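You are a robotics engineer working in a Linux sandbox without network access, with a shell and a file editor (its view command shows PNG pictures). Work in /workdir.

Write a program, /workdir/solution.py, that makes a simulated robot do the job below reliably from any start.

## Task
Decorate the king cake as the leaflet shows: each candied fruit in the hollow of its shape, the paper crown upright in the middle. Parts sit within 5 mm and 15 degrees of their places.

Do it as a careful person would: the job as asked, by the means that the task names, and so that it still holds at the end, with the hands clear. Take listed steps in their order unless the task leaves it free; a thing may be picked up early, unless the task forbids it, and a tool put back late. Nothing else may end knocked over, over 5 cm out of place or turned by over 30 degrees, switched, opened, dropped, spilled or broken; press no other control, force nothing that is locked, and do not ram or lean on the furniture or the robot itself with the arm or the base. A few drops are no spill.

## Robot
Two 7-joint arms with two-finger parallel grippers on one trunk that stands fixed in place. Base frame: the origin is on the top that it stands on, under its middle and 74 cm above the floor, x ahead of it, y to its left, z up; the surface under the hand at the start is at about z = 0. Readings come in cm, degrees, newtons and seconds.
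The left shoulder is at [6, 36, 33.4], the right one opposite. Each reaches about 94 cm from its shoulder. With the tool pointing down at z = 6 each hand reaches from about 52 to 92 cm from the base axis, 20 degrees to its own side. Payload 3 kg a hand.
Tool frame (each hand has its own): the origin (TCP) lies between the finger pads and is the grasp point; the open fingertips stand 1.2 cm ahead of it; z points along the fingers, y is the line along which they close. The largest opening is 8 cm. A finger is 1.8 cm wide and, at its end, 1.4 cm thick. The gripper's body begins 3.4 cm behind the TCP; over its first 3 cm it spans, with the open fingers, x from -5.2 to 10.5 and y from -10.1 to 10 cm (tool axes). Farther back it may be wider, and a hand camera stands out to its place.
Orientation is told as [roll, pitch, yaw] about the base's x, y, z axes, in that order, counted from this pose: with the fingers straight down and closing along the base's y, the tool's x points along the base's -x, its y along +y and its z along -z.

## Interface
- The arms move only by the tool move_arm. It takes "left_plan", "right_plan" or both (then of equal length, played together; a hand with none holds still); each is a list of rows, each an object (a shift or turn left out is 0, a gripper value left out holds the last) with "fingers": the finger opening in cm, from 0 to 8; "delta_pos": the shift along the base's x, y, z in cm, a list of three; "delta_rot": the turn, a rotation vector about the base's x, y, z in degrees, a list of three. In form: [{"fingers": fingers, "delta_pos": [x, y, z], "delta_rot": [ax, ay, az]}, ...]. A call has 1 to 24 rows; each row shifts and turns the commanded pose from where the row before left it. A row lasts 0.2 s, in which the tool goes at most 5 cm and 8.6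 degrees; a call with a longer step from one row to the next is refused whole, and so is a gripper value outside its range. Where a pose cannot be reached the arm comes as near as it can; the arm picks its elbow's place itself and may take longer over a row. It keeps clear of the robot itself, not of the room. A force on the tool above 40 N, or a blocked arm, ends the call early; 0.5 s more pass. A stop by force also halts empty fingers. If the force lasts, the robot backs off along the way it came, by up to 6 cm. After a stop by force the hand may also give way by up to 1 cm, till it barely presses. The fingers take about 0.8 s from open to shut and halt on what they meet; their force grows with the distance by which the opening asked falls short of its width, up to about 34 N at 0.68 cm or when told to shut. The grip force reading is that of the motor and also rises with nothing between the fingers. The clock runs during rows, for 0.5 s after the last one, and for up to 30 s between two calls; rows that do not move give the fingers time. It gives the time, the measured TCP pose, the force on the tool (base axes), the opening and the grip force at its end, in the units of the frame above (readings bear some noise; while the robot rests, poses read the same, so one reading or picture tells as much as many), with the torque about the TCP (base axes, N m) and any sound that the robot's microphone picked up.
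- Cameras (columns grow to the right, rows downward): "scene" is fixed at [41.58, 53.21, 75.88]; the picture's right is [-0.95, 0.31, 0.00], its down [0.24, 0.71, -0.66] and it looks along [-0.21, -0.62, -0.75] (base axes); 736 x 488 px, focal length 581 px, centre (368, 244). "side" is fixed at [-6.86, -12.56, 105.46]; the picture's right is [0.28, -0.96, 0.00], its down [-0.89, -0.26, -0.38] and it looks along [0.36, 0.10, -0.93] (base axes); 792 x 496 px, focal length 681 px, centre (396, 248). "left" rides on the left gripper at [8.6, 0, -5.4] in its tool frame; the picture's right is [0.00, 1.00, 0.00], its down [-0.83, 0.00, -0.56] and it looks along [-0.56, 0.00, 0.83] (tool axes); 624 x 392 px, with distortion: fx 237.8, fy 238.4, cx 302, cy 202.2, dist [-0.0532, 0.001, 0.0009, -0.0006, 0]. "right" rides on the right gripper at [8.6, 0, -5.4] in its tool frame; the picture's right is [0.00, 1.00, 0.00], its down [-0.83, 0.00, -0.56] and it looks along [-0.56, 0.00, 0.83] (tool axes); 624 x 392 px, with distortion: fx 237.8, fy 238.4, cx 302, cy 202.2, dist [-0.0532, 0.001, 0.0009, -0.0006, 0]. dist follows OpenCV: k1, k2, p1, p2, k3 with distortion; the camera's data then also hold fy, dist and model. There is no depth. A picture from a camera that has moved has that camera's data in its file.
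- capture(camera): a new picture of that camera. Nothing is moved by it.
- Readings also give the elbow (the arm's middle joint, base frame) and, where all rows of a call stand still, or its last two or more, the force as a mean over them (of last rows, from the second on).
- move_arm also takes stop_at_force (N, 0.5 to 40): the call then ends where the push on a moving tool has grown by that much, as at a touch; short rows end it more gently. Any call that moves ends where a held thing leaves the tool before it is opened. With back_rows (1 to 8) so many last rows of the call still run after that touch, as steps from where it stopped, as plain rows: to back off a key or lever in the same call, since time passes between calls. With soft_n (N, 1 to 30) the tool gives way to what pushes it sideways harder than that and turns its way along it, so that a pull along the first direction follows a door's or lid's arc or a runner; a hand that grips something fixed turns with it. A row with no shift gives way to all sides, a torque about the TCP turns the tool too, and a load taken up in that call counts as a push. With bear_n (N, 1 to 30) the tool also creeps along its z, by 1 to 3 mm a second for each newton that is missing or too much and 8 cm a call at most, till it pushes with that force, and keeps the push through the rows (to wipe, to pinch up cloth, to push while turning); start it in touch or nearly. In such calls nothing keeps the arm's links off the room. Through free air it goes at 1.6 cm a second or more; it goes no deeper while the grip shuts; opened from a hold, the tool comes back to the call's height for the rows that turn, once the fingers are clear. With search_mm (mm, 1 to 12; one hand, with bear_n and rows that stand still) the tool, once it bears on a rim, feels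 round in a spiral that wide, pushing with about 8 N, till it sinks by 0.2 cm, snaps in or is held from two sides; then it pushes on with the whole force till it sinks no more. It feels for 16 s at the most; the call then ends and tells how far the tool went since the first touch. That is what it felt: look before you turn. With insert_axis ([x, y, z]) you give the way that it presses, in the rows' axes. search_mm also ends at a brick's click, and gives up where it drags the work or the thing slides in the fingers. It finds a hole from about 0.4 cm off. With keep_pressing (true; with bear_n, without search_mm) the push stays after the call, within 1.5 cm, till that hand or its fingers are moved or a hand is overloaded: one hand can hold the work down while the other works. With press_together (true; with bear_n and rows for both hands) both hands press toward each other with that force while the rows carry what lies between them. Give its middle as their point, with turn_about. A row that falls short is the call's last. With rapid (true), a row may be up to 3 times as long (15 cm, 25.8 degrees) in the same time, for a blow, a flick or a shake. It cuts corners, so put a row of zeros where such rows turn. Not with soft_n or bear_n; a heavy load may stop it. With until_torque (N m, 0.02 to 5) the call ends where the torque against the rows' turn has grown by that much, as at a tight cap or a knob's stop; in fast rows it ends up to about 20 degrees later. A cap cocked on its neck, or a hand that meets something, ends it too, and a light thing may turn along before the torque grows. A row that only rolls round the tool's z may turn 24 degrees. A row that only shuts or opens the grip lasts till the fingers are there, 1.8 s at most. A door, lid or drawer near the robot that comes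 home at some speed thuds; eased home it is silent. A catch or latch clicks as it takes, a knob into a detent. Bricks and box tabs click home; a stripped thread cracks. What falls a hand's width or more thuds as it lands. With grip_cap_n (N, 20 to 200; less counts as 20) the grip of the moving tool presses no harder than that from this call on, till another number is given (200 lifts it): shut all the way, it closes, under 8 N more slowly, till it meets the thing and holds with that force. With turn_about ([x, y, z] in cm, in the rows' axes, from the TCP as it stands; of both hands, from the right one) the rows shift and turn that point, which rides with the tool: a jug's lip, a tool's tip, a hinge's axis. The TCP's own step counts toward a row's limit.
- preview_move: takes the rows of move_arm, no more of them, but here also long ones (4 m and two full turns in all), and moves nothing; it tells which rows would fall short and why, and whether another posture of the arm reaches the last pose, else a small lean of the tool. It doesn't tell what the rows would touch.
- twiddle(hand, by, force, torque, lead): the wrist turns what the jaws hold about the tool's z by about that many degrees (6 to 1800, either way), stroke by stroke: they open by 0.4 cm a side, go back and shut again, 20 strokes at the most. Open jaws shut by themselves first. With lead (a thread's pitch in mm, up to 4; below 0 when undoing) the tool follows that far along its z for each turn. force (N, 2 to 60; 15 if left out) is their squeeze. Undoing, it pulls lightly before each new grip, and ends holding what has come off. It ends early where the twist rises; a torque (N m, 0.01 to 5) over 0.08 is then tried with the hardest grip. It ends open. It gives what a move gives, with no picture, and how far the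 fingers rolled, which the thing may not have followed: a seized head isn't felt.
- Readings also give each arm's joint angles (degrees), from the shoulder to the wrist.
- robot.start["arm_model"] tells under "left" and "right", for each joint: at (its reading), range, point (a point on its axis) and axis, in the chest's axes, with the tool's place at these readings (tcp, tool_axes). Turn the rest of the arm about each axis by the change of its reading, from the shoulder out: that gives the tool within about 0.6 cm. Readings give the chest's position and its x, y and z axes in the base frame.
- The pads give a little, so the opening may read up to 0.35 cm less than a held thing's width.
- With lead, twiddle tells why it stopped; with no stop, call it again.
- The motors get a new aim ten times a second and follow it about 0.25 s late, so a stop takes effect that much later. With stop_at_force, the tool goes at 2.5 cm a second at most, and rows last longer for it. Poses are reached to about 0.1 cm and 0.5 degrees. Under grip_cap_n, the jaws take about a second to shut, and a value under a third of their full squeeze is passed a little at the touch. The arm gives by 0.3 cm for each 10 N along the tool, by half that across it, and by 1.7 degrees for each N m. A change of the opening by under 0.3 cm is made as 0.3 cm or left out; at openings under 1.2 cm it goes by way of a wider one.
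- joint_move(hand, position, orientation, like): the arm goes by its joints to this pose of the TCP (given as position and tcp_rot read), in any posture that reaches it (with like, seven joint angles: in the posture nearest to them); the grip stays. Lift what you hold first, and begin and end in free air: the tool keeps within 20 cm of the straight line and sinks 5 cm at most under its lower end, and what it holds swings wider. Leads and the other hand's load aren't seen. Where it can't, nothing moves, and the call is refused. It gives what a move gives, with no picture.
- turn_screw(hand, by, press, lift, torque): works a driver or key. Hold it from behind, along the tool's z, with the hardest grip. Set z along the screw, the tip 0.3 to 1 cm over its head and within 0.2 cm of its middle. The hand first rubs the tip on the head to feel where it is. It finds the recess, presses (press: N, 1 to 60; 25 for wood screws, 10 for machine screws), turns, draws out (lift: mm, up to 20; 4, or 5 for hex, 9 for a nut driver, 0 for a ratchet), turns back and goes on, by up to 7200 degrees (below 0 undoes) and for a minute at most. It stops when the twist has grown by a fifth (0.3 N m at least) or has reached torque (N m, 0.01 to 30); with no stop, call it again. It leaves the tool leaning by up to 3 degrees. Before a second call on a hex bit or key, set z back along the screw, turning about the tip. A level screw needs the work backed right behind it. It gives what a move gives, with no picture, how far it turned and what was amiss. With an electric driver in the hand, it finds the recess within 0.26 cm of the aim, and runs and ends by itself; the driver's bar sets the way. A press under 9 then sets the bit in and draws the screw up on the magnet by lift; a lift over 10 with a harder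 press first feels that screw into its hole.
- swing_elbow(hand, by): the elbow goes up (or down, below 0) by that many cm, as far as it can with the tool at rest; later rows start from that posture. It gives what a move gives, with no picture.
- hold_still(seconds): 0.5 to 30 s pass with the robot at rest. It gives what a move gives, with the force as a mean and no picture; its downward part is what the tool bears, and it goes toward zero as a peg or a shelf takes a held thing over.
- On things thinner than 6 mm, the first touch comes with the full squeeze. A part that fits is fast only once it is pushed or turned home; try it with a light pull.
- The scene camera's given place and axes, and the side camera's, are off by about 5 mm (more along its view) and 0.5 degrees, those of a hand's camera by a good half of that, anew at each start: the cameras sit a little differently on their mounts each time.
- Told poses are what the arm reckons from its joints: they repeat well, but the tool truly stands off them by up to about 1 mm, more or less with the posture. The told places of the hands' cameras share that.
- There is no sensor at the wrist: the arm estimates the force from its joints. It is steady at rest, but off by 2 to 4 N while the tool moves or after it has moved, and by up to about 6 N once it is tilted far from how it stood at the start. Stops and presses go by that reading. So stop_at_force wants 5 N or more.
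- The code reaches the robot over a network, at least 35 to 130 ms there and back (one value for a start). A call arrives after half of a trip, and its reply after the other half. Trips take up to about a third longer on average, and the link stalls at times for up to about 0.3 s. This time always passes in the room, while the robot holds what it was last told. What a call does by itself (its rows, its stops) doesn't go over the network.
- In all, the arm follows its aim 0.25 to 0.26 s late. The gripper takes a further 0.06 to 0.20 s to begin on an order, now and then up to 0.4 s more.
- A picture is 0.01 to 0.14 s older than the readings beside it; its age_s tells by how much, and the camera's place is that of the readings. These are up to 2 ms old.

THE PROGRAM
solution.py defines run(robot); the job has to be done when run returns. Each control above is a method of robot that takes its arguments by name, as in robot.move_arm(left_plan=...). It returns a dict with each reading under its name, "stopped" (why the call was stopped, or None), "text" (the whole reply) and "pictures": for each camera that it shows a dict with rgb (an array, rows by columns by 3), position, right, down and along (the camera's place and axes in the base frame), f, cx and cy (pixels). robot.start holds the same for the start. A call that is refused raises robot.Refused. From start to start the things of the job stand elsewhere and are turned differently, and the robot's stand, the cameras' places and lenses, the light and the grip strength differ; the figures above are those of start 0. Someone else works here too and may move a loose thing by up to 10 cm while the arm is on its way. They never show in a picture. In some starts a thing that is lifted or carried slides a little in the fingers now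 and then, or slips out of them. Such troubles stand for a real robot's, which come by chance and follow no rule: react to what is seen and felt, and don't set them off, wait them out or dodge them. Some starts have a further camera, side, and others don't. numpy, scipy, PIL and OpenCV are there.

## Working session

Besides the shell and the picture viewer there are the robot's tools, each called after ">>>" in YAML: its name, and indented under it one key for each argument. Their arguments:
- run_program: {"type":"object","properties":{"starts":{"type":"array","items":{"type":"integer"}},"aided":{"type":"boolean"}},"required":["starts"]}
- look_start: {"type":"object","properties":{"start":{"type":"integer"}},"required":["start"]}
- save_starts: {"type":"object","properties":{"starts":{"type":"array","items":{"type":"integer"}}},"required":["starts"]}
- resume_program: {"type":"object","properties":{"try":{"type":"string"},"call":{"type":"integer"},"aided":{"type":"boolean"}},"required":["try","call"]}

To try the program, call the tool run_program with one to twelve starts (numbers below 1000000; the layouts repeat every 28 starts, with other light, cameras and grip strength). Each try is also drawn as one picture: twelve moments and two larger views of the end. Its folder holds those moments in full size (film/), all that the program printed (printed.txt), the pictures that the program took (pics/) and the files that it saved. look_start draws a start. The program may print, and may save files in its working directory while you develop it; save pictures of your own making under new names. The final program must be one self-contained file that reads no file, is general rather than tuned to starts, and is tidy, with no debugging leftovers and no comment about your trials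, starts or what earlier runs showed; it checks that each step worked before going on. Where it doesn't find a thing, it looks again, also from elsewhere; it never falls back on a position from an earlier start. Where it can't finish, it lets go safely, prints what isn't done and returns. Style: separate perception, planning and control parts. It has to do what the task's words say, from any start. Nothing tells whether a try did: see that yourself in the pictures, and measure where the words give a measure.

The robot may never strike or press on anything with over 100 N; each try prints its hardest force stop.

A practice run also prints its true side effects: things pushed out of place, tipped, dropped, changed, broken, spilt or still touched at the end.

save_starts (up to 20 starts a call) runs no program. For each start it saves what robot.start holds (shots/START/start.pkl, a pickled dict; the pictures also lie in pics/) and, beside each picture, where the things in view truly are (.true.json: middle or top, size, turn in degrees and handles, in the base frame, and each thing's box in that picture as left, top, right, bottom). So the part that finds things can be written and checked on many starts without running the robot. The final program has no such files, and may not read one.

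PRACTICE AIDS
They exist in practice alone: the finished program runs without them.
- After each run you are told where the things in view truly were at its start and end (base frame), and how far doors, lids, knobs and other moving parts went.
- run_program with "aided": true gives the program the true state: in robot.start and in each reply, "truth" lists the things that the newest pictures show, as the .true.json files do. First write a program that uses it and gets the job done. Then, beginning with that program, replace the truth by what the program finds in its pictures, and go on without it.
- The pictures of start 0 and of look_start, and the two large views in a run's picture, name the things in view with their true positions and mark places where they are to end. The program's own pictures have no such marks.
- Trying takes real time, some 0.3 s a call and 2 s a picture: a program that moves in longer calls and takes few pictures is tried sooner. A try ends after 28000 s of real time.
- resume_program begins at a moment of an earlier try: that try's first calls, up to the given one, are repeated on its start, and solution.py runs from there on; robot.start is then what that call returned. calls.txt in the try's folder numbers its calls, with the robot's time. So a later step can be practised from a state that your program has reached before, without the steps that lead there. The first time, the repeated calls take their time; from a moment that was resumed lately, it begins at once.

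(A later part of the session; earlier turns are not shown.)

```bash
cd /workdir && cat src/c_planning.py | tail -n +421; cat src/d_control.py
```

```text
        if self.is_shunned(hand, self.rest[hand][None])[0]:
            self.choose_rest()

    def is_shunned(self, hand, q):
        return (np.abs(q[:, None] - self.shunned[hand]).max(2, initial=0) < 0.2).any(1)

    def choose_rest(self):
        """For each arm a raised posture on its own side, out of the other one's way."""
        for hand, side in zip(HANDS, (1, -1)):
            options = list(itertools.product(np.radians(np.arange(-10, 91, 10)), (36, 44), (0, 0.5, -0.5)))
            position = np.array([self.arms[hand].shoulder * [1, 1, 0] + heading(side * bearing) * stretch
                                 for bearing, stretch, _ in options]) + HIGH_LEVEL * UP
            rot = turn_z([side * bearing + roll * np.pi for bearing, _, roll in options]) @ TOOL_DOWN
            q, cost = self.postures(hand, position, rot, None)
            cost += gap_cost(self.hand_gaps(self.surroundings(), position, rot, hand_points(8.0)) - 0.5)
            away = side * (position[:, 1] - (self.scene.cake.xy[1] if self.scene.cake else 0))
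            self.rest[hand] = q[np.argmin(cost - 0.15 * np.minimum(away, 52))]

    def viewpoints(self, hand, point, distance, slants_degrees=(5, 20, 34)):
        """Costs, bearings and postures from which the hand's camera sees the point from above, cheapest first."""
        offset, axes = self.mounts[hand]
        aim = axes @ [0, -np.sin(0.1), np.cos(0.1)]
        own_slant = np.arctan2(-aim[0], aim[2])
        bearing, slant = np.radians(list(itertools.product(range(0, 360, 30), slants_degrees))).T
        rot = turn_z(bearing) @ turn_y(own_slant - slant) @ TOOL_DOWN
        position = point - rot @ (offset + distance * aim)
        q, cost = self.postures(hand, position, rot, self.rest[other_hand(hand)])
        cost += gap_cost(self.hand_gaps(self.surroundings(), position, rot, hand_points(8.0)) - 1) + 2 * slant
        return [(cost[i], bearing[i], q[i]) for i in np.argsort(cost) if np.isfinite(cost[i])]

    def lookouts(self, near):
        """Points to look at so that all of the table is seen: the given one, then the others by their distance."""
        right, left = max(self.scene.right_edge, -110), min(self.scene.left_edge, 60)
        points = grid([14, 40], np.linspace(right + 12, left - 10, int((left - right) / 24) + 1)).reshape(-1, 3)
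        return [near, *points[np.argsort(np.linalg.norm(points - near, axis=1))]]

    # ---- holds -----------------------------------------------------------------------

    def reaches(self, target, holds, placing, without, dodges=PLAIN):
        """All clear ways to take the target, or to set a part down on it, cheapest first."""
        kind, solids, found = target.kind, self.surroundings(without), []
        spins = np.arange(0, 360, 22.5 if kind.is_round else 180)
        for hand, by_ends, dodge in itertools.product(HANDS, (False, True), dodges):
            group = [hold for hold in holds if hold.hand == hand and hold.by_ends == by_ends]
            if not group:
                continue
            poses = [hold.tool_in_part(kind, dodge) for hold in group]
            frames = target.rot @ turn_z(np.radians(spins))
            position = target.foot + np.vstack([frames @ tcp for tcp, _ in poses])
            rot = np.vstack([frames @ tool for _, tool in poses])
            span = group[0].span(kind)
            opening = release_opening(kind, span) if placing else span + dodge.slack
            points, cost = hand_points(opening), np.full(len(position), dodge.cost)
            if placing:
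                position, cost = self.lowest_clear(solids, position, rot, points, kind)
            rise = hover_over(position, kind) - position
            shares = (0.5, 1.0) if placing else (0.0, 0.5, 1.0)
            cost += gap_cost(np.min([self.hand_gaps(solids, position + share * rise, rot, points)
                                     for share in shares], 0))
            clear = np.flatnonzero(np.isfinite(cost))
            if len(clear):
                q, strain = self.postures(hand, position[clear], rot[clear], self.rest[other_hand(hand)],
                                          rise[clear, 2], without)
                found += [Reach(group[i // len(spins)], target.rot.T @ (position[i] - target.foot),
                                target.rot.T @ rot[i], opening, posture, cost[i] + extra)
                          for i, posture, extra in zip(clear, q, strain) if np.isfinite(extra)]
        return sorted(found, key=lambda reach: reach.cost)

    def lowest_clear(self, solids, position, rot, points, kind):
        """Raises each pose till the fingers clear the cake; the part falls the rest of the way."""
        position, cost = position + 0.05 * UP, np.full(len(position), np.inf)
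        for fall in np.arange(0.05, 1.7 if kind is CROWN else 1.0, 0.05):
            stuck = np.flatnonzero(np.isinf(cost))
            if not len(stuck):
                break
            clear = self.hand_gaps(solids, position[stuck], rot[stuck], points) > 0.2
            cost[stuck[clear]] = 3 * fall ** 2
            position[stuck[~clear], 2] += 0.05
        return position, cost

    def way_gap(self, reach, part, solids):
        """The open hand's least gap to the solids on its way down to the part."""
        position, rot = reach.pose(part)
        way = np.linspace(position, hover_over(position, part.kind), 4)
        return self.hand_gaps(solids, way, np.tile(rot, (4, 1, 1)), hand_points(reach.opening)).min()

    def is_clear(self, reach, part):
        """Whether the open hand still fits round the part where it is now."""
        return self.way_gap(reach, part, self.surroundings(part)) > -0.2

    def transfers(self, parts, seats, postures):
        """Transfers of parts of one kind to its seats; the first is the one to begin with."""
        kind = parts[0].kind
        holds = [Hold(hand, lean, by_ends) for hand in self.working_hands for lean in LEAN_DEGREES
                 for by_ends in ((False,) if kind.is_round else (False, True))]
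        picks = [self.reaches(part, holds, False, part) for part in parts]
        for part, found in zip(parts, picks):
            if min((reach.hold.cost() + reach.cost for reach in found), default=np.inf) > 5:
                found += self.reaches(part, holds, False, part, DODGES)
        tenants = [next((part for part in parts if part.misfit(seat)[0] < kind.length), None) for seat in seats]
        places = [self.reaches(seat, holds, True, tenant) for seat, tenant in zip(seats, tenants)]
        table = {}
        for (i, part), (j, seat) in itertools.product(enumerate(parts), enumerate(seats)):
            options = sorted((Transfer(part, seat, pick, place) for pick in picks[i] for place in places[j]
                              if pick.hold == place.hold and tenants[j] in (None, part)), key=effort)
            by_hand = [[option for option in options if option.pick.hold.hand == hand][:3] for hand in HANDS]
            table[i, j] = sorted(sum(by_hand, []), key=effort)
        prices = np.array([[effort(table[i, j][0]) if table[i, j] else 1000 for j in range(len(seats))]
                           for i in range(len(parts))])

        def needs_other_hand(pair):
            hand = table[pair][0].pick.hold.hand
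            return np.abs(postures[other_hand(hand)] - self.rest[other_hand(hand)]).max() > 0.2

        pairs = [pair for pair in zip(*linear_sum_assignment(prices)) if table[pair]]
        return [option for pair in sorted(pairs, key=needs_other_hand) for option in table[pair]]

    def free_spots(self, kind, away_from=None, count=6):
        """Places beside the cake with room all round, where a part can be laid by."""
        offsets = grid(np.arange(-20, 11, 5.0), np.arange(-45, 46, 5.0)).reshape(-1, 3)
        points = offsets[np.argsort(np.abs(offsets) @ [2, 1, 0])] + np.append(self.scene.cake.xy, DISH_RIM)
        if away_from:
            points = points[np.linalg.norm(points - away_from.foot, axis=1) > 16]
        room = np.min([solid.distance(points) for solid in self.obstacles()], 0)
        return [Part(kind, np.append(point[:2], self.scene.level_under(point)), turn_z(np.pi / 2 * index))
                for index, point in enumerate(points[room > 4.5][:count])]

    def relays(self, parts, seats, postures):
        """Transfers to free spots from where another hold brings the part to a seat."""
        for spot in self.free_spots(parts[0].kind):
            for onward in self.transfers([spot], seats, postures)[:1]:
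                yield from (replace(option, onward=onward.cost) for option in self.transfers(parts, [spot], postures))

    def clearings(self, parts, seats, postures):
        """Transfers to free spots of other loose parts that are in the way of a hold on one of the parts."""
        others = [part for part in self.scene.parts if part not in parts and not self.scene.is_seated(part)]
        unhindered = copy(self)
        unhindered.scene = replace(self.scene, parts=[part for part in self.scene.parts if part not in others])
        wishes = itertools.chain(unhindered.transfers(parts, seats, postures), unhindered.relays(parts, seats, postures))
        for wish, other in itertools.product(itertools.islice(wishes, 4), others):
            if self.way_gap(wish.pick, wish.part, [part_solid(other)]) < 0.1:
                spots = self.free_spots(other.kind, wish.part)
                yield from (replace(option, onward=wish.cost) for option in self.transfers([other], spots, postures))

    def options(self, parts, seats, postures):
        """Transfers that get the work on: straight to a seat, by way of a free spot, or making room."""
        awkward = []
        for plan in (self.transfers, self.relays, self.clearings):
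            for option in plan(parts, seats, postures):
                if max(option.cost, option.onward) < AWKWARD:
                    yield option
                else:
                    awkward.append(option)
        yield from sorted(awkward, key=lambda option: option.cost + option.onward)

    def places_for(self, target, hold):
        """Where and how a held part can be set down instead: the open seats if it was bound for one, free spots."""
        seats = [seat for seat in self.scene.empty_seats(target.kind) if target in self.scene.seats
                 and all(part.misfit(seat)[0] > seat.kind.length for part in self.scene.parts)]
        for places in (seats, self.free_spots(target.kind)):
            options = [(place, reach) for place in places for reach in self.reaches(place, [hold], True, None)]
            yield from sorted(options, key=lambda option: option[1].cost)

    # ---- routes ----------------------------------------------------------------------

    def route(self, hand, start, goal, other, points):
        """Postures to pass, the goal last, so that straight joint moves keep clear; None if there are none."""
        nodes = np.vstack([start, goal, self.detours(hand, start, goal)])
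        room = self.arm_gaps(hand, nodes, other, points)
        keep = np.flatnonzero((room > 0.9) & ~self.is_shunned(hand, nodes) | (np.arange(len(nodes)) < 2))
        nodes, room = nodes[keep], np.minimum(room[keep] - 0.2 * np.abs(room[keep]) - 0.02, 0.7)
        lengths = np.linalg.norm((nodes[:, None] - nodes) * JOINT_WEIGHTS, axis=2) + 0.5
        free = set()
        for _ in range(400):
            _, before = dijkstra(lengths, indices=1, return_predecessors=True)
            if before[0] < 0:
                break
            legs = [(0, before[0])]
            while legs[-1][1] != 1:
                legs.append((legs[-1][1], before[legs[-1][1]]))
            for a, b in (leg for leg in legs if leg not in free):
                way = np.linspace(nodes[a], nodes[b], int(np.abs(nodes[b] - nodes[a]).max() / 0.04) + 3)
                if self.arm_gaps(hand, way, other, points).min() < min(room[a], room[b]):
                    lengths[a, b] = lengths[b, a] = np.inf
                    break
                free.add((a, b))
            else:
                return [stop for a, b in legs for stop in self.straight_legs(hand, nodes[a], nodes[b])]
        return None

    def detours(self, hand, start, goal):
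        """Postures over and beside the direct way."""
        arm, chance = self.arms[hand], np.random.default_rng(0)
        along = np.linspace(start, goal, 5)
        _, _, tcp, tool = arm.frames(along)
        outward = heading(np.arctan2(tcp[:, 1] - arm.shoulder[1], tcp[:, 0] - arm.shoulder[0]))
        shifts = [lift * UP + out * outward for lift in (3, 8, 16, 28) for out in (0, -8, 8)]
        q, fine = arm.solve(np.vstack([along] * len(shifts)), np.vstack([tcp + shift for shift in shifts]),
                            np.vstack([tool] * len(shifts)))
        bearings = arm.sense * np.arctan2(outward[:, 1], outward[:, 0])
        upright = [(bearing, upper, 0, elbow, 0, np.pi - upper - elbow, roll)
                   for bearing, roll in zip(bearings, along[:, 6])
                   for upper, elbow in np.radians([(-15, 135), (0, 125), (0, 100), (20, 110), (20, 80), (40, 70)])]
        q = np.vstack([q[fine], upright])
        strays = q[chance.integers(len(q), size=30)] + chance.normal(0, 0.3, (30, 7))
        return np.clip(np.vstack([q, strays]), arm.low + 2 * JOINT_MARGIN, arm.high - 2 * JOINT_MARGIN)

    def straight_legs(self, hand, start, goal):
        """Splits a joint move till the TCP stays near a straight line and does not sag on any leg."""
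        tcp = self.arms[hand].frames(np.linspace(start, goal, 12))[2]
        bulge = np.linalg.norm(tcp - np.linspace(tcp[0], tcp[-1], 12), axis=1).max()
        if bulge < 14 and tcp[:, 2].min() > tcp[[0, -1], 2].min() - 3:
            return [goal]
        middle = (start + goal) / 2
        return self.straight_legs(hand, start, middle) + self.straight_legs(hand, middle, goal)


def effort(transfer):
    """The cost of a transfer, with the joint motion that the carrying takes."""
    return transfer.cost + 0.5 * np.linalg.norm(transfer.pick.posture - transfer.place.posture)


def camera_mount(start, hand):
    """The place and the axes of a hand's camera in its tool frame."""
    position, rot = tool_pose(start, hand)
    picture = start["pictures"][hand]
    axes = np.column_stack([picture["right"], picture["down"], picture["along"]])
    return rot.T @ (picture["position"] - position), rot.T @ axes


# ======================================================================================
# Control
# ======================================================================================

ROWS_PER_CALL = 24
TOUCH_FORCE = 7.0
LEAST_SQUEEZE = 1.0
FIRM_SHORTFALL = 0.07   # fingers that halt nearer than this to the opening asked may lose hold and snap shut
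DEEPER_BITES = (0.0, 0.15, 0.3)


class Mishap(Exception):
    """A step did not work as planned."""


class Blocked(Mishap):
    """A move did not get to its end."""


class Declined(Blocked):
    """The robot refused a move, and nothing has moved."""


class Slipped(Mishap):
    """The fingers have lost their part."""


def plan_rows(pose, points, rot, step):
    """Rows that lead from a pose straight through the points, turning on the way to the first."""
    position, turn, rows = pose[0], np.degrees(turns_between(pose[1], rot)), []
    for point in points:
        count = int(np.ceil(max(np.linalg.norm(point - position) / step, np.linalg.norm(turn) / 6, 0.01)))
        rows += [{"delta_pos": ((point - position) / count).tolist(), "delta_rot": (turn / count).tolist()}] * count
        position, turn = point, np.zeros(3)
    return rows


class Hands:
    """Moves the arms, works the fingers and keeps the latest readings."""

    def __init__(self, robot):
        self.robot, self.reply = robot, robot.start
        self.aims = {hand: self.pose(hand) for hand in HANDS}

    def pose(self, hand):
        return tool_pose(self.reply, hand)

    def posture(self, hand):
        return np.radians(self.reply[f"{hand}_joint angles"])

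    def opening(self, hand):
        return self.reply[f"{hand}_opening"]

    def squeeze(self, hand):
        return self.reply[f"{hand}_grip_force"]

    def is_holding(self, hand):
        return self.squeeze(hand) > LEAST_SQUEEZE / 2

    def picture(self, camera):
        return self.robot.capture(camera=camera)["pictures"][camera]

    def move(self, hand, points, rot=None, step=2.5, feel=False):
        """Leads the TCP straight through the points; the turn is made on the way to the first."""
        rot = self.aims[hand][1] if rot is None else rot
        guard = {"stop_at_force": TOUCH_FORCE} if feel else {}

        def drive():
            rows = plan_rows(self.aims[hand], points, rot, step)
            for first in range(0, len(rows), ROWS_PER_CALL):
                self.call("move_arm", **{f"{hand}_plan": rows[first:first + ROWS_PER_CALL]}, **guard)
                if self.reply["stopped"]:
                    break

        self.arrive(hand, points[-1], rot, drive)

    def joint_move(self, hand, position, rot, posture):
        orientation = Rotation.from_matrix(rot @ TOOL_DOWN).as_euler("xyz", degrees=True)
        self.arrive(hand, position, rot, lambda: self.call(
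            "joint_move", hand=hand, position=position.tolist(), orientation=orientation.tolist(),
            like=np.degrees(posture).tolist()))

    def arrive(self, hand, position, rot, drive):
        """Drives to a pose and checks it. Where a loss is told but the fingers still hold, it drives on."""
        for _ in range(4):
            drive()
            there, there_rot = self.pose(hand)
            miss = np.linalg.norm(there - position) + 8 * np.linalg.norm(turns_between(there_rot, rot))
            stopped = self.reply["stopped"]
            self.aims[hand] = (position, rot) if miss < 0.4 and not stopped else (there, there_rot)
            if "left the tool" not in (stopped or ""):
                break
            if not self.is_holding(hand):
                raise Slipped(f"the {hand} hand has lost its part")
        if stopped or miss > 1.0:
            raise Blocked(f"the {hand} hand did not get there: {stopped or 'it fell short'}")

    def set_fingers(self, hand, opening):
        """Orders an opening, and once more if a stop has halted the empty fingers."""
        for _ in range(2):
            if abs(self.opening(hand) - opening) > 0.05:
                self.call("move_arm", **{f"{hand}_plan": [{"fingers": round(float(opening), 2)}]})
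            if not self.reply["stopped"] or self.is_holding(hand):
                return

    def grip_gently(self, hand, kind, span):
        """Shuts the fingers just under the span, a little tighter at each try, till they hold the part."""
        wide = self.opening(hand)
        for deeper in DEEPER_BITES:
            asked = span - kind.bite - deeper
            self.set_fingers(hand, asked)
            is_firm = kind is CROWN or deeper == DEEPER_BITES[-1] or self.opening(hand) - asked > FIRM_SHORTFALL
            if is_firm and self.squeeze(hand) > LEAST_SQUEEZE:
                return
            self.set_fingers(hand, wide)
        raise Mishap("the fingers met nothing")

    def call(self, control, **arguments):
        try:
            self.reply = getattr(self.robot, control)(**arguments)
        except self.robot.Refused as refusal:
            raise Declined(f"{control} was refused: {refusal}") from refusal
```

```bash
cd /workdir && cat src/b_perception.py | head -280
```

```text
# ======================================================================================
# Perception
# ======================================================================================

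WOOD = Colour((22, 38), (0.32, 0.68), (25, 300))
WHITE = Colour((-200, 200), (-1, 0.28), (70, 300))
CRUMB = Colour((31, 58), (0.28, 0.8))
CRUST = Colour((6, 32), (0.56, 2))
COLOURS_ON_CAKE = {ORANGE: Colour((11, 34), (0.76, 2)),     # to tell it from the crumb
                   CROWN: Colour((28, 52), (0.36, 2))}      # its thin wall, from above against the plate
WOOD_TINT = np.array([0.26, 0.0, -0.43])    # logarithms of red, green and blue over green, under white light
DARK_LEVEL = 12.0       # added to pixel values so that their logarithms stay calm in the dark
MOUNT_SPREAD = np.array([0.3, 0.3, 0.4, 0.006, 0.006, 0.006])
TABLE_SPAN = ((-10, 90), (-130, 100))
LEVEL_WAYS = np.eye(3)[:2]
COARSE_BLUR, FINE_BLUR = 1.6, 0.8
CLEAR_OUTLINE, FAINT_OUTLINE = 0.33, 0.24


class View:
    """A picture with its camera's pose and lens. The correction of the pose is shared and may change."""

    def __init__(self, picture, camera, correction, gains):
        self.camera, self.correction = camera, correction
        self.told_position = np.array(picture["position"], float)
        self.told_axes = np.column_stack([picture["right"], picture["down"], picture["along"]])
        self.focal = np.array([picture["f"], picture.get("fy", picture["f"])])
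        self.centre = np.array([picture["cx"], picture["cy"]])
        self.distortion = np.array(picture.get("dist", np.zeros(5)), float)
        self.logs = {0: np.log(np.float32(picture["rgb"] * gains) + DARK_LEVEL)}
        self.clear = np.pad(np.ones(np.array(picture["rgb"].shape[:2]) - 6, np.uint8), 3)

    @property
    def position(self):
        return self.told_position + self.told_axes @ self.correction[:3]

    @property
    def axes(self):
        return self.told_axes @ Rotation.from_rotvec(self.correction[3:]).as_matrix()

    def project(self, points):
        local = (points - self.position) @ self.axes
        flat = local[..., :2] / np.maximum(local[..., 2:], 0.4 * np.linalg.norm(local, axis=-1, keepdims=True))
        k1, k2, p1, p2, k3 = self.distortion
        square = np.sum(flat ** 2, -1, keepdims=True).clip(None, 4)
        bent = flat * (1 + square * (k1 + square * (k2 + square * k3)) + 2 * flat @ [[p2], [p1]]) + square * [p2, p1]
        return np.where(local[..., 2:] > 0, self.centre + self.focal * bent, -1e3)

    def point_at(self, pixel, level):
        """Where the pixel's ray meets a height."""
        flat = cv2.undistortPoints(((pixel - self.centre) / self.focal).reshape(1, 1, 2), np.eye(3), self.distortion)
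        ray = self.axes @ np.append(flat, 1)
        return self.position + ray * (level - self.position[2]) / min(ray[2], -1e-3)

    def scale_at(self, point):
        """Pixels to the cm."""
        return self.focal[0] / max((point - self.position) @ self.axes[:, 2], 1.0)

    def slant_at(self, point):
        ray = self.position - point
        return np.arccos(ray[2] / np.linalg.norm(ray))

    def blurred(self, blur):
        if blur not in self.logs:
            self.logs[blur] = cv2.GaussianBlur(self.logs[0], (0, 0), blur)
        return self.logs[blur]

    def sample(self, pixels, blur=0.8):
        """Logarithms of the colours at a table of pixels."""
        return cv2.remap(self.blurred(blur), np.float32(pixels), None, cv2.INTER_LINEAR)

    def shows(self, pixels):
        return mask_at(self.clear, pixels)

    def mask_of(self, bodies, margin=0):
        """The pixels that convex bodies cover, each given by points."""
        mask = np.zeros_like(self.clear)
        for body in bodies:
            pixels = self.project(body)
            pixels = pixels[pixels[:, 0] != -1e3]
            if len(pixels):
                cv2.fillConvexPoly(mask, cv2.convexHull(np.int32(np.round(pixels * 16))), 1, shift=4)
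        return cv2.dilate(mask, np.ones((2 * margin + 1,) * 2, np.uint8))


def colours(logs):
    return np.exp(logs) - np.float32(DARK_LEVEL)


def mask_at(mask, pixels):
    column, row = np.moveaxis(np.clip(np.round(pixels), 0, np.array(mask.shape[::-1]) - 1).astype(int), -1, 0)
    return mask[row, column] > 0


def finger_bodies(opening):
    """The pad and the shank of each finger, in the tool frame."""
    def section(z, inner, outer, half_width):
        return [(x, opening / 2 + y, z) for x in (-half_width, half_width) for y in (inner, outer)]
    pad = section(FINGERTIP, 0, 1.4, FINGER_HALF_WIDTH) + section(-0.7, 0, 1.5, FINGER_HALF_WIDTH)
    shank = section(-0.4, 0.7, 1.6, FINGER_HALF_WIDTH) + section(-3.4, 1.3, 3.4, 1.2)
    return [np.array(body) * [1, side, 1] for body in (pad, shank) for side in (-1, 1)]


# ---- patterns of colour, seen from above -------------------------------------------------

def grid(xs, ys, level=0.0):
    return np.stack(np.meshgrid(xs, ys, [level], indexing="ij"), -1)[:, :, 0]


def from_above(views, points, colour):
    """How well each point of a grid has the colour, as a mean over the views that show it."""
    total, count = 0.0, 0
    for view in views:
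        pixels = view.project(points)
        shown = view.shows(pixels)
        total, count = total + shown * colour.match(colours(view.sample(pixels))), count + shown
    return np.float32(total / np.maximum(count, 1))


@dataclass(frozen=True)
class Pattern:
    """How a flat thing looks: regions(points in its frame) gives each colour's share of the points."""
    regions: callable
    level: float
    radius: float

    def scores(self, views, xs, ys, yaws):
        """How well it fits at each yaw and place, from -1 to 1."""
        step = xs[1] - xs[0]
        pad = int(self.radius / step) + 1
        around = grid(*[np.arange(-pad, pad + 1) * step] * 2)
        points = grid(*[axis[0] + np.arange(-pad, len(axis) + pad) * step for axis in (xs, ys)], self.level)
        evidence, scores = {}, np.zeros((len(yaws), len(xs), len(ys)))
        for score, yaw in zip(scores, yaws):
            regions = {colour: share / share.sum() for colour, share in self.regions(around @ turn_z(yaw)).items()}
            for colour, share in regions.items():
                if colour not in evidence:
                    evidence[colour] = from_above(views, points, colour)
                kernel = share - (sum(regions.values()) - share) / (len(regions) - 1)
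                score += cv2.filter2D(evidence[colour], -1, kernel)[pad:-pad, pad:-pad] / len(regions)
        return scores

    def find(self, views, span, yaws, step, apart_from=()):
        """Its best pose within a span of x and y, not on the given flats, and the score there."""
        for _ in range(2):
            xs, ys = (np.arange(low, high + step, step) for low, high in span)
            scores = self.scores(views, xs, ys, yaws)
            for flat in apart_from:
                scores[:, np.linalg.norm(grid(xs, ys)[..., :2] - flat.xy, axis=2) < self.radius] = -1
            turn, row, column = np.unravel_index(scores.argmax(), scores.shape)
            best = Flat(np.array([xs[row], ys[column]]), yaws[turn])
            span, step = best.xy[:, None] + [-1.5 * step, 1.5 * step], step / 3
            yaws = best.yaw + np.linspace(-0.75, 0.75, 7) * (yaws[1] - yaws[0])
        return best, scores.max()


def ramp(depth):
    """The share of a grid's cell that lies within an edge, at that depth from it."""
    return np.clip(depth / 0.4 + 0.5, 0, 1)


def dish_regions(points):
    over = np.abs(points[..., :2]) - np.array(DISH_SIZE) / 2 + 2
    outside = np.linalg.norm(np.maximum(over, 0), axis=-1) + np.minimum(over.max(-1), 0) - 2
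    return {WHITE: ramp(-outside) * ramp(outside + 2.5), WOOD: ramp(outside) * ramp(2 - outside)}


def leaflet_regions(points):
    behind, within = points[..., 0], LEAFLET_WIDTH / 2 - np.abs(points[..., 1])
    sheet = ramp(behind) * ramp(within)
    near = ramp(behind + 2) * ramp(1.5 - behind) * ramp(within + 4)
    return {WHITE: sheet * near, WOOD: (1 - sheet) * near}


def cake_regions(points):
    hollows = 0
    for seat in cake_seats(Flat(np.zeros(2), 0.0))[:-1]:
        length, width, squareness = seat.kind.hollow
        local = ((points - seat.foot) @ seat.rot)[..., :2] / [length / 2, width / 2]
        hollows = hollows + ramp((1 - np.linalg.norm(local, squareness, axis=-1)) * width / 2)
    ring = ramp(CAKE_HALF_WIDTH - 0.8 - np.abs(np.linalg.norm(points, axis=-1) - HOLLOW_RING))
    return {CRUMB: hollows, CRUST: ring * (1 - hollows)}


DISH_PATTERN = Pattern(dish_regions, DISH_RIM - 0.2, 15.5)
LEAFLET_PATTERN = Pattern(leaflet_regions, 0.0, LEAFLET_WIDTH / 2 + 5)
CAKE_PATTERN = Pattern(cake_regions, HOLLOW_RIM, HOLLOW_RING + CAKE_HALF_WIDTH)


# ---- outlines ----------------------------------------------------------------------------

@dataclass
class Outline:
    """Points of a thing that lie on its outline in a view, with the outward normals in the picture."""
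    view: View
    colour: Colour
    points: np.ndarray
    normals: np.ndarray
    share: float            # how much of the whole outline they stand for
    decoy: Colour = None    # edges against this colour may belong to something else

    @classmethod
    def of(cls, view, pieces, colour, count=48):
        """The outline of a body of convex pieces, as far as the picture shows it."""
        points, normals = [], []
        for piece in pieces:
            pixels = view.project(piece)
            loop = cv2.convexHull(np.float32(pixels), returnPoints=False)[:, 0]
            loop = np.append(loop, loop[0])
            sides = np.diff(pixels[loop], axis=0)
            run = np.append(0, np.cumsum(np.linalg.norm(sides, axis=1) + 1e-6))
            stations = np.linspace(0, run[-1], 2 * max(count // len(pieces), 10) + 1)[1::2]
            points.append(np.column_stack([np.interp(stations, run, axis) for axis in piece[loop].T]))
            normals.append((sides[:, ::-1] * [1, -1] / np.diff(run)[:, None])[np.searchsorted(run, stations) - 1])
        points, normals = np.vstack(points), np.vstack(normals)
        whole = cls(view, colour, points, normals, 1.0)
        if len(pieces) > 1:
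            whole = replace(whole.only(~mask_at(view.mask_of(pieces), view.project(points) + 2 * normals)), share=1.0)
        return whole.only(view.shows(view.project(whole.points) + whole.normals))

    def only(self, keep):
        return replace(self, points=self.points[keep], normals=self.normals[keep],
                       share=self.share * keep.sum() / max(len(keep), 1))

    def scores(self, shifts, blur):
        """For each shift, how clearly an edge with the thing's colour on its inner side runs along it."""
        if len(self.points) < 4:
            return np.zeros(len(shifts))
        pixels, step = self.view.project(self.points + shifts[:, None]), 1.3 * blur * self.normals
        deep, inner, outer, far = (self.view.sample(pixels + times * step, blur) for times in (-2, -1, 1, 2))
        jump = inner - outer
        contrast = np.linalg.norm(jump - 0.5 * jump.mean(-1, keepdims=True), axis=-1)
        belongs = self.colour.may_match(colours(deep))
        if self.decoy:
            belongs = belongs * (1 - self.decoy.match(colours(far)))
        return np.mean(belongs * contrast / (contrast + 0.25), axis=1)

    def best_shift(self, directions, reach, blur, stiffness=0.0):
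        """The shift within reach along the directions that fits best, and its score."""
        steps = np.linspace(-reach, reach, 2 * int(reach * self.view.scale_at(self.points.mean(0)) / blur + 1.5) + 1)
        shifts = np.stack(np.meshgrid(*[steps] * len(directions)), -1).reshape(-1, len(directions)) @ directions
        scores = self.scores(shifts, blur)
        best = np.argmax(scores - stiffness * np.sum(shifts ** 2, 1))
        return shifts[best], scores[best]


def hollow_rim(seat):
    rim = oval(*seat.kind.hollow)
    return seat.foot + (rim + (HOLLOW_RIM - HOLLOW_FLOOR - 0.04 * rim[:, :1] ** 2) * UP) @ seat.rot.T


def cake_hull(cake):
    outer = 2 * (HOLLOW_RING + CAKE_HALF_WIDTH)
    return cake.to_base(layered(outer, outer, [(0, 1), (3.5, 1), (5, 0.9), (CAKE_TOP, 0.75)]))


def leaflet_hull(leaflet):
    top = LEAFLET_HEIGHT * np.array([np.tan(LEAFLET_LEAN), 0, 1])
    return leaflet.to_base([share * top + [0, y, 0] for share in np.linspace(0, 1, 6)
                            for y in np.linspace(-0.52, 0.52, 9) * LEAFLET_WIDTH])


# ---- the scene ---------------------------------------------------------------------------

class Perception:
    """Keeps the scene up to date from pictures."""

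    def __init__(self, scene, start):
        self.scene = scene
        self.corrections = {camera: np.zeros(6) for camera in start["pictures"]}
        self.casts = {camera: [] for camera in start["pictures"]}
        self.sightings = []     # view, point in the cake's frame and pixel, for the hand cameras' calibration

    def view(self, picture, camera, reply):
        view = View(picture, camera, self.corrections[camera], self.white_balance(picture["rgb"], camera))
        if camera in HANDS:
            position, rot = tool_pose(reply, camera)
            fingers = [position + body @ rot.T for body in finger_bodies(reply[f"{camera}_opening"])]
```

```bash
cd /workdir && cat src/b_perception.py | tail -n +281; cat dev/hooks.py; cat dev/build.sh; cat dev/ed.py
```

```text
            view.clear[view.mask_of(fingers) > 0] = 0
            view.clear[int(0.945 * len(view.clear)):] = 0
        return view

    def white_balance(self, rgb, camera):
        """Gains that undo the camera's colour cast, judged by the wood in its pictures so far."""
        rgb = cv2.resize(np.float32(rgb), None, fx=0.125, fy=0.125, interpolation=cv2.INTER_AREA)
        wood = rgb[(WOOD.match(rgb) > 0.3) & (rgb.max(-1) < 245) & (rgb.min(-1) > 20)]
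        if len(wood) > 0.15 * rgb[..., 0].size:
            self.casts[camera].append(np.median(np.log(wood / wood[:, 1:2]), 0) - WOOD_TINT)
        return np.exp(-np.median(self.casts[camera] or [np.zeros(3)], 0))

    # ---- the table ----

    def map_table(self, views):
        """Finds the leaflet, the dishes and the table's edges in the hands' views."""
        views = [view for view in views if view.camera in HANDS]
        if self.scene.cake:
            self.find_leaflet(views)
            self.find_dishes(views)
        self.find_edges(views)

    def find_edges(self, views):
        """The table reaches as far as its top has been seen."""
        xs, ys = (np.arange(low, high, 1.0) for low, high in TABLE_SPAN)
        wood = from_above(views, grid(xs, ys), WOOD) > 0.7
        labels, count = ndimage.label(ndimage.binary_opening(wood, np.ones((4, 4))))
        rows, columns = np.nonzero((labels > 0) & (np.bincount(labels.ravel())[labels] > 150))
        if not count or not len(rows):
            return
        self.scene.far_edge, self.scene.right_edge = xs[rows.max()], ys[columns.min()]
        if self.scene.dishes:
            beside = max(dish.to_base(oval(*DISH_SIZE, 8))[:, 1].max() for dish in self.scene.dishes)
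            lane = (xs > CLUTTER_FRONT + 2) & (xs < self.scene.cake.xy[0] + PLATE_RADIUS - 2)
            taken = ndimage.binary_opening(~wood[lane] & (ys > beside + 1), np.ones((4, 4))).any(0)
            self.scene.left_edge = ys[taken].min(initial=ys[-1]) - 1

    def find_leaflet(self, views):
        x, y = self.scene.cake.xy
        leaflet, score = LEAFLET_PATTERN.find(views, ((x + 5, x + 35), (y - 25, y + 25)),
                                              np.radians(np.arange(-30, 31, 3)), 0.6)
        if score > 0.35:
            self.scene.leaflets = [leaflet]

    def find_dishes(self, views):
        x, y = self.scene.cake.xy
        self.scene.dishes = []
        while len(self.scene.dishes) < 2:
            dish, score = DISH_PATTERN.find(views, ((x - 22, x + 22), (y - 50, y + 50)),
                                            np.radians(np.arange(0, 180, 6)), 0.6, self.scene.dishes)
            if score < 0.5:
                break
            self.scene.dishes.append(dish)

    def follow_dishes(self, view):
        """Finds those dishes anew that the view shows."""
        for dish in self.scene.dishes:
            if view.slant_at(np.append(dish.xy, 0)) < np.radians(35):
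                others = [other for other in self.scene.dishes if other is not dish]
                seen, score = DISH_PATTERN.find([view], dish.xy[:, None] + [-12, 12],
                                                np.radians(np.arange(0, 180, 6)), 0.6, others)
                if score > 0.5 and np.abs(seen.to_base(oval(*DISH_SIZE)) - dish.to_base(oval(*DISH_SIZE))).max() > 1:
                    dish.xy, dish.yaw = seen.xy, seen.yaw

    # ---- the cake ----

    def find_cake(self, views, near=None):
        """Looks for the ring of hollows, all over the table or near a place."""
        span, yaws = TABLE_SPAN, np.radians(np.arange(-60, 60, 4))
        if near:
            span, yaws = near.xy[:, None] + [-13, 13], near.yaw + yaws / (2 if self.landmark_parts() else 1)
        cake, score = CAKE_PATTERN.find(views, span, yaws, 0.4 if near else 0.6)
        if score > 0.2:
            self.scene.put_cake(cake)
        return score > 0.2

    def landmark_parts(self):
        return [part for part in self.scene.parts if self.scene.is_on_cake(part.foot)]

    def sight_cake(self, view, reach):
        """The empty hollows and the fruits that are in plain view: where each is expected, its shift, its score."""
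        fruits = [part for part in self.landmark_parts() if part.kind is not CROWN]
        marks = [(part.middle, self.outline_of(view, part)) for part in fruits]
        marks += [(hollow_rim(seat).mean(0), Outline.of(view, [hollow_rim(seat)], CRUMB))
                  for seat in self.scene.seats[:-1] if all(part.misfit(seat)[0] > 2.5 for part in fruits)]
        found = []
        for point, outline in marks:
            if outline.share > 0.7 and view.slant_at(point) < np.radians(55):
                shift, _ = outline.best_shift(LEVEL_WAYS, reach, COARSE_BLUR)
                more, score = replace(outline, points=outline.points + shift).best_shift(LEVEL_WAYS, 0.2, FINE_BLUR)
                found.append((point, shift + more, score))
        return found

    def fit_cake(self, view, calibrate):
        """Refines the cake's pose. To calibrate, it fits the hand cameras' mounts too, to all such views."""
        cake = self.scene.cake
        fresh = [(view, cake.to_local(point), view.project(point + shift))
                 for point, shift, score in self.sight_cake(view, 1.0) if score > FAINT_OUTLINE]
        if len(fresh) < 6:
            return False
        self.sightings = self.sightings + [fresh] if calibrate else []
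        groups = [(group[0][0], np.array([s[1] for s in group]), np.array([s[2] for s in group]))
                  for group in self.sightings or [fresh]]
        mounts = [self.corrections[hand] for hand in HANDS if calibrate]

        def misses(values):
            for mount, correction in zip(mounts, values[3:].reshape(-1, 6)):
                mount[:] = correction * MOUNT_SPREAD
            pose = Flat(values[:2], values[2])
            return np.concatenate([(seen.project(pose.to_base(points)) - pixels).ravel()
                                   for seen, points, pixels in groups] + [values[3:]])

        first = np.concatenate([cake.xy, [cake.yaw], *(mount / MOUNT_SPREAD for mount in mounts)])
        best = least_squares(misses, first, loss="soft_l1").x
        self.scene.put_cake(Flat(best[:2], best[2]))
        return np.median(np.abs(misses(best))) < 1.5

    def cake_has_moved(self, view):
        marks = self.sight_cake(view, 0.6)
        steady = [score > FAINT_OUTLINE and np.linalg.norm(shift) < 0.35 for _, shift, score in marks]
        return len(marks) >= 3 and np.mean(steady) < 0.3

    # ---- the parts ----

    def colour_of(self, part):
        return COLOURS_ON_CAKE.get(part.kind, part.kind.colour) if self.scene.rests_on_cake(part) else part.kind.colour

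    def outline_of(self, view, part):
        """The part's outline without what the cake hides of it."""
        outline = Outline.of(view, part.pieces(), self.colour_of(part), 96 if part.kind is CROWN else 48)
        rays, hidden = view.position - outline.points, np.zeros(len(outline.points), bool)
        for level, half_width in ((HOLLOW_RIM, CAKE_HALF_WIDTH - 1.2), (3.2, CAKE_HALF_WIDTH)):
            way = rays * np.maximum(level - outline.points[:, 2:], 0) / rays[:, 2:]
            from_middle = np.linalg.norm((outline.points + way)[:, :2] - self.scene.cake.xy, axis=1)
            hidden |= (np.linalg.norm(way[:, :2], axis=1) > 0.4) & (np.abs(from_middle - HOLLOW_RING) < half_width)
        by_sugar = part.kind is ORANGE and self.scene.rests_on_cake(part)
        return replace(outline.only(~hidden), decoy=WHITE if by_sugar else None)

    def fit_part(self, view, part, reach, turn, ways=LEVEL_WAYS, stiffness=0.0):
        """The part, shifted and turned to where its outline fits best, and the score there."""
        coarse_turns = np.linspace(-1, 1, 2 * int(turn / 0.2 + 0.5) + 1) * min(turn, part.kind.period / 2)
        stages = ((reach, COARSE_BLUR, coarse_turns, stiffness),
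                  (0.2, FINE_BLUR, np.linspace(-0.12, 0.12, 7), stiffness))
        for reach, blur, turns, stiffness in stages:
            tries = []
            for angle in turns if part.kind.period and len(turns) > 1 else [0.0]:
                turned = replace(part, rot=part.rot @ turn_z(angle))
                outline = self.outline_of(view, turned)
                if outline.share > 0.25:
                    shift, score = outline.best_shift(ways, reach, blur, stiffness)
                    tries.append((replace(turned, foot=turned.foot + shift), score))
            if not tries:
                return part, 0.0
            part, score = max(tries, key=lambda fit: fit[1])
        return part, score

    @staticmethod
    def doubt(view, part):
        return 0.03 + 0.004 * np.linalg.norm(view.position - part.middle) / np.cos(view.slant_at(part.middle)) ** 2

    def measure(self, view, part, reach=0.8, turn=0.4):
        """Fits the part near where it is known to be and blends the result in. False if it is not there."""
        seen, score = self.fit_part(view, part, reach, turn)
        if score < FAINT_OUTLINE or not self.is_there(view, seen):
            return False
        old, new = min(part.doubt, 10) + 0.05, self.doubt(view, seen)
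        weight = 1.0 if seen.misfit(part)[0] > 2 * (old + new) else old ** 2 / (old ** 2 + new ** 2)
        part.foot = part.foot + weight * (seen.foot - part.foot)
        part.rot = Rotation.from_rotvec(weight * turns_between(part.rot, seen.rot)).as_matrix() @ part.rot
        part.doubt = new * np.sqrt(weight)
        return True

    def colour_share(self, view, part):
        """How much of the part's place in the picture has its colour or is too dark to tell."""
        rgb = colours(view.blurred(FINE_BLUR)[view.mask_of(part.pieces()) & view.clear > 0])[None]
        if not rgb.size:
            return 1.0
        return self.colour_of(part).may_match(rgb).mean()

    def is_there(self, view, part):
        return self.colour_share(view, part) > 0.3

    def is_in_sight(self, view, part):
        return (np.linalg.norm(view.position - part.middle) < 50 and view.slant_at(part.middle) < np.radians(58)
                and self.outline_of(view, part).share > 0.65)

    def spot_parts(self, view, but=None):
        """Measures the loose parts in sight anew, forgets those that are gone and adds new ones."""
        parts = self.scene.parts
        missed = [part for part in parts if part is not but and not self.scene.is_on_cake(part.foot)
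                  and self.is_in_sight(view, part) and not self.measure(view, part, 0.6, 0.2)]
        covered = [cake_hull(self.scene.cake), *map(leaflet_hull, self.scene.leaflets)]
        free = view.clear & ~view.mask_of(covered + [part.points() for part in parts if part not in missed], 3)
        fresh = [part for kind in LEAFLET_STEPS for part in self.new_parts(view, kind, free)]
        for part in missed:
            if self.colour_share(view, part) < 0.2 or any(
                    other.kind is part.kind and other.misfit(part)[0] < part.kind.length for other in fresh):
                parts.remove(part)
        parts += fresh

    def new_parts(self, view, kind, free):
        """Parts of the kind among the blobs of its colour in the free pixels."""
        mask = np.uint8(kind.colour.match(colours(view.blurred(FINE_BLUR))) > 0.5) & free
        mask = cv2.morphologyEx(mask, cv2.MORPH_CLOSE, np.ones((5, 5) if kind is CROWN else (3, 3), np.uint8))
        found = []
        for blob in cv2.findContours(mask, cv2.RETR_EXTERNAL, cv2.CHAIN_APPROX_SIMPLE)[0]:
            moments = cv2.moments(cv2.convexHull(blob))
            if moments["m00"] < 25:
                continue
            guess = self.part_at(view, kind, np.array([moments["m10"], moments["m01"]]) / moments["m00"])
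            size = cv2.contourArea(cv2.convexHull(np.float32(view.project(guess.points()))))
            if not (0.3 < moments["m00"] / size < 2.5 and self.scene.is_on_table(guess.foot)
                    and self.is_in_sight(view, guess)):
                continue
            part, score = self.fit_part(view, guess, 0.3 * kind.length, np.pi / 2)
            rivals = [other for other in self.scene.parts + found if other.kind is not kind]
            if (score > CLEAR_OUTLINE and self.colour_share(view, part) > 0.45
                    and all(other.misfit(part)[0] > 1.2 for other in rivals + found)):
                found.append(replace(part, doubt=self.doubt(view, part)))
        return found

    def part_at(self, view, kind, pixel):
        level = 0.0
        for _ in range(2):
            middle = view.point_at(pixel, level + kind.height / 2)
            level = self.scene.level_under(middle)
        return Part(kind, middle - kind.height / 2 * UP, np.eye(3))

    def measure_held(self, view, pose, load):
        """The held part's pose in the tool frame, or None if it is not between the fingers."""
        position, rot = pose
        expected = Part(load.kind, position + rot @ load.foot, rot @ load.rot)
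        across = np.cross(rot[:, 1], expected.middle - view.position)
        part, score = self.fit_part(view, expected, 1.0, 0.0, [across / np.linalg.norm(across)], stiffness=0.1)
        if score < FAINT_OUTLINE or not self.is_there(view, part):
            return None
        if part.misfit(expected)[0] < 0.15:
            return load
        return Part(load.kind, rot.T @ (part.foot - position), rot.T @ part.rot)


# ---------------- development hooks (never part of the final program) ----------------
import pickle, sys, time, traceback
np.set_printoptions(precision=2, suppress=True, linewidth=200)
KINDS = {'candied orange': ORANGE, 'candied cherry': CHERRY, 'candied fig': FIG, 'candied pumpkin strip': STRIP, 'paper crown': CROWN}

class Logged:
    def __init__(s, robot):
        s.r = robot; s.start = robot.start; s.Refused = robot.Refused; s.n = 0; s.log = []; s.last = robot.start; s.truth = robot.start.get('truth'); s.notes = []
    def __getattr__(s, name):
        def call(**kw):
            stack = [f.name for f in traceback.extract_stack()[:-1] if not f.name.startswith(('<', '_'))]
            s.n += 1
            try: r = getattr(s.r, name)(**kw)
            except s.Refused as e:
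                s.log.append(dict(n=s.n, name=name, kw=kw, stack=stack, refused=str(e))); raise
            if name != 'capture': s.last = r
            else: s.truth = r.get('truth')
            e = dict(n=s.n, name=name, kw=kw, stack=stack, truth=r.get('truth'), read={k: v for k, v in s.last.items() if k not in ('pictures', 'truth', 'arm_model')})
            if name == 'capture': e['cam'] = {k: v for k, v in r['pictures'][kw['camera']].items() if k != 'rgb'}
            e['scene'] = _snap(); s.log.append(e)
            return r
        return call

def true_part(t):
    c = np.array(t['centre'], float); k = KINDS[t['name']]
    return Part(k, c - k.height / 2 * UP, turn_z(np.radians(t['yaw'])))

def _traced(cls, name, show):
    plain = getattr(cls, name)
    def f(self, *a, **k):
        r = plain(self, *a, **k); show(self, r, *a); return r
    setattr(cls, name, f)
def note(*a, **k): LOG.notes.append((LOG.n, ' '.join(str(x) for x in a)))
_print = print
def print(*a, **k): note(*a); _print(f'#{LOG.n}', *a, **k)
_traced(Job, 'choose_transfer', lambda j, t, k: note('no transfer' if t is None else f"{t.part.kind.name[:6]}{'' if t.seat in j.scene.seats else '>spot'} {t.pick.hold.hand[0]}{t.pick.hold.lean_degrees:+d}{'E' * t.pick.hold.by_ends} c{t.cost:.0f} {t.part.foot[:2]}"))
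_traced(Hands, 'grip_gently', lambda h, r, hand, k, w: note(f"grip {h.opening(hand)} {h.squeeze(hand)}N"))
def _placed(j, r, hand, seat, reach, watch):
    p = j.scene.parts[-1]; note('off', p.middle - seat.middle, round(np.degrees(p.misfit(seat)[1])))
_traced(Job, 'set_down', _placed)
_traced(Job, 'examine', lambda j, r, p: print('examined', p.kind.name, p in j.scene.parts, *[np.round(x, 2) for x in min(p.misfit(s) for s in j.scene.seats)]))
def _held(e, r, view, pose, load):
    if r is not load: note('held', None if r is None else r.middle - load.middle)
_traced(Perception, 'measure_held', _held)
def _survey(j, r):
    s = j.scene; note('cake', s.cake.xy, round(np.degrees(s.cake.yaw), 1), 'dishes', len(s.dishes), 'leaflet', len(s.leaflets), 'edges', np.array([s.far_edge, s.right_edge, s.left_edge]) - s.cake.xy[[0, 1, 1]], 'parts', len(s.parts), j.planner.working_hands)
_traced(Job, 'survey', _survey)
def _snap():
    s = JOB.scene
    return dict(parts=[(p.kind.name, p.foot.copy(), p.rot.copy(), p.doubt) for p in s.parts], cake=s.cake and (s.cake.xy.copy(), s.cake.yaw), dishes=[(d.xy, d.yaw) for d in s.dishes], leaflets=[(d.xy, d.yaw) for d in s.leaflets],
                edges=(s.far_edge, s.right_edge, s.left_edge), casts={k: [np.median(v, 0)] * len(v) for k, v in JOB.eyes.casts.items() if v}, corr={k: v.copy() for k, v in JOB.eyes.corrections.items()}, loads={h: (p.kind.name, p.foot.copy(), p.rot.copy()) for h, p in JOB.loads.items()})

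def run(robot):
    global LOG, JOB
    LOG = Logged(robot); t0 = time.process_time()
    JOB = Job(LOG)
    try: JOB.run()
    except Exception: traceback.print_exc(file=sys.stdout)
    finally:
        print('pics', sum(e['name'] == 'capture' for e in LOG.log), 'cpu', round(time.process_time() - t0), 'sim', LOG.last['time_s'])
        pickle.dump(dict(log=LOG.log, notes=LOG.notes, end=_snap(), start={k: v for k, v in robot.start.items() if k != 'pictures'}), open('log.pkl', 'wb'))
#!/bin/bash
# usage: build.sh final | dev
cd /workdir; cat src/*.py > solution.py
[ $1 = dev ] && cat dev/hooks.py >> solution.py
python3 -m py_compile solution.py && wc -l solution.py
def sub(path, old, new):
    s=open(path).read(); assert s.count(old)==1,(path,old,s.count(old)); open(path,'w').write(s.replace(old,new))
def cut(path, start, end, new):
    s=open(path).read(); assert s.count(start)==1,(path,start,s.count(start)); i=s.index(start); j=s.index(end,i+1) if end else len(s); open(path,'w').write(s[:i]+new+s[j:])
A='/workdir/src/a_common.py'; B='/workdir/src/b_perception.py'; C='/workdir/src/c_planning.py'; D='/workdir/src/d_control.py'; J='/workdir/src/e_job.py'
```

```bash
cd /workdir/dev && cat grips.py && python3 grips.py '021*' | head -150
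```

```text
import pickle,sys,glob,numpy as np
for r in sorted(sum([glob.glob('/workdir/runs/'+a) for a in sys.argv[1:]],[])):
    try: D=pickle.load(open(r+'/log.pkl','rb')); L=D['log']
    except Exception: continue
    last=None; out=[]
    for e in L:
        if 'refused' in e: continue
        if e['name']=='move_arm' and 'grip_gently' in e['stack']:
            h='left' if 'left_plan' in e['kw'] else 'right'; a=e['kw'][h+'_plan'][-1].get('fingers'); R=e['read']
            if a is not None and a<last[h+'_opening']: out.append('%s%.2f>%.2f=%.2f %.0fN %.1fs%s'%(h[0],last[h+'_opening'],a,R[h+'_opening'],R[h+'_grip_force'],R['time_s']-last['time_s'],'S' if R['stopped'] else ''))
        last=e['read']
    print(r[14:],' | '.join(out))
021_start59 r3.33>1.71=1.85 8N 1.7s | l3.30>1.71=1.84 10N 1.2s | l4.15>2.48=2.58 8N 1.7s | l5.08>3.41=3.43 1N 1.0s | l5.13>3.26=3.35 4N 1.0s | l2.75>1.22=1.39 14N 1.2s | l2.70>1.22=1.41 15N 1.1s | r2.57>1.22=1.39 14N 1.2s | r4.10>2.48=2.07 20N 1.4sS | r4.10>2.33=2.33 2N 1.0s | r4.13>2.18=2.21 6N 1.4s | l4.11>2.48=2.53 13N 1.0s | l4.15>2.33=2.50 10N 1.7s | l4.10>2.48=2.58 10N 1.0s | l3.38>1.80=1.96 9N 1.7s | l3.35>1.80=1.94 10N 1.2s | l3.43>1.80=1.94 8N 1.8s | r6.90>5.32=5.36 5N 1.2s
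021_start65 r3.26>1.71=1.90 6N 1.1s | r3.30>1.71=1.90 7N 1.3s | l3.26>1.71=1.90 6N 1.1s | r2.62>1.22=1.43 7N 1.1s | r2.72>1.22=1.43 8N 1.1s | r2.72>1.22=1.43 8N 1.3s | r4.11>2.48=2.62 6N 1.2s | r4.11>2.48=2.62 7N 1.3s | r4.11>2.48=2.65 6N 1.1s | r3.43>1.80=1.94 7N 1.1s | r3.43>1.80=2.01 7N 1.1s | l3.40>1.80=1.97 7N 1.1s | r6.87>5.32=5.41 3N 1.1s
021_start67 r3.28>1.71=1.87 9N 1.4s | r3.28>1.71=1.84 12N 1.4s | l3.31>1.71=1.87 8N 1.2s | r2.63>1.22=1.40 13N 1.2s | r2.74>1.22=1.40 13N 1.1s | r2.74>1.22=1.40 13N 1.2s | r4.10>2.48=2.59 9N 1.4s | r4.07>2.48=2.63 6N 1.4s | l4.07>2.48=2.63 6N 1.4s | l3.42>1.80=1.91 9N 1.9s | r3.42>1.80=1.91 11N 1.2s | r3.42>1.80=1.94 10N 2.0s | r6.88>5.32=5.36 3N 1.4s
021_start75 r3.33>1.71=1.88 7N 0.9s | r3.29>1.71=1.86 8N 0.9s | r2.56>1.22=1.41 10N 1.0s | r2.72>1.22=1.43 8N 1.2s | r2.70>1.22=1.41 9N 1.1s | r4.10>2.48=2.58 9N 1.0s | r4.08>2.48=2.64 6N 1.0s | r4.14>2.48=2.60 7N 1.1s | r3.40>1.80=1.98 7N 1.2s | r3.36>1.80=1.96 7N 1.0s | r3.46>1.80=1.94 8N 1.0s | r6.88>5.32=5.38 4N 1.0s | r6.88>5.32=5.36 4N 1.0s
021_start77 r3.31>1.71=1.87 8N 1.1s | r3.28>1.71=1.87 8N 1.2s | r3.28>1.71=1.87 8N 1.4s | r2.57>1.22=1.40 10N 1.4s | r2.69>1.22=1.40 9N 1.2s | r2.73>1.22=1.40 12N 1.2s | r4.13>2.48=2.61 8N 1.2s | r4.10>2.48=2.65 6N 1.1s | r4.13>2.48=2.61 7N 1.2s | r3.39>1.80=1.99 6N 1.3s | r3.35>1.80=1.95 8N 1.2s | r3.43>1.80=1.95 9N 1.2s | r6.94>5.32=4.88 22N 1.5sS | r6.90>5.32=5.34 2N 1.1s
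021_start79 r3.25>1.71=1.88 8N 1.5s | l3.25>1.71=1.85 9N 1.0s | l3.25>1.71=1.85 10N 1.2s | l2.55>1.22=1.43 12N 1.0s | l2.72>1.22=1.43 12N 1.2s | r2.58>1.22=1.40 10N 1.0s | r4.12>2.48=2.55 5N 2.0s | r4.17>2.33=2.49 10N 1.1s | l4.12>2.48=2.55 15N 1.1s | l4.14>2.33=2.52 14N 1.7s | l4.14>2.48=2.60 7N 1.0s | l3.42>1.80=1.96 6N 1.0s | l3.36>1.80=1.93 7N 1.0s | r3.39>1.80=1.96 7N 1.0s | r6.97>5.32=5.40 6N 1.0s | r7.03>5.32=5.38 3N 1.2s | l6.86>5.32=5.32 6N 1.4sS
```

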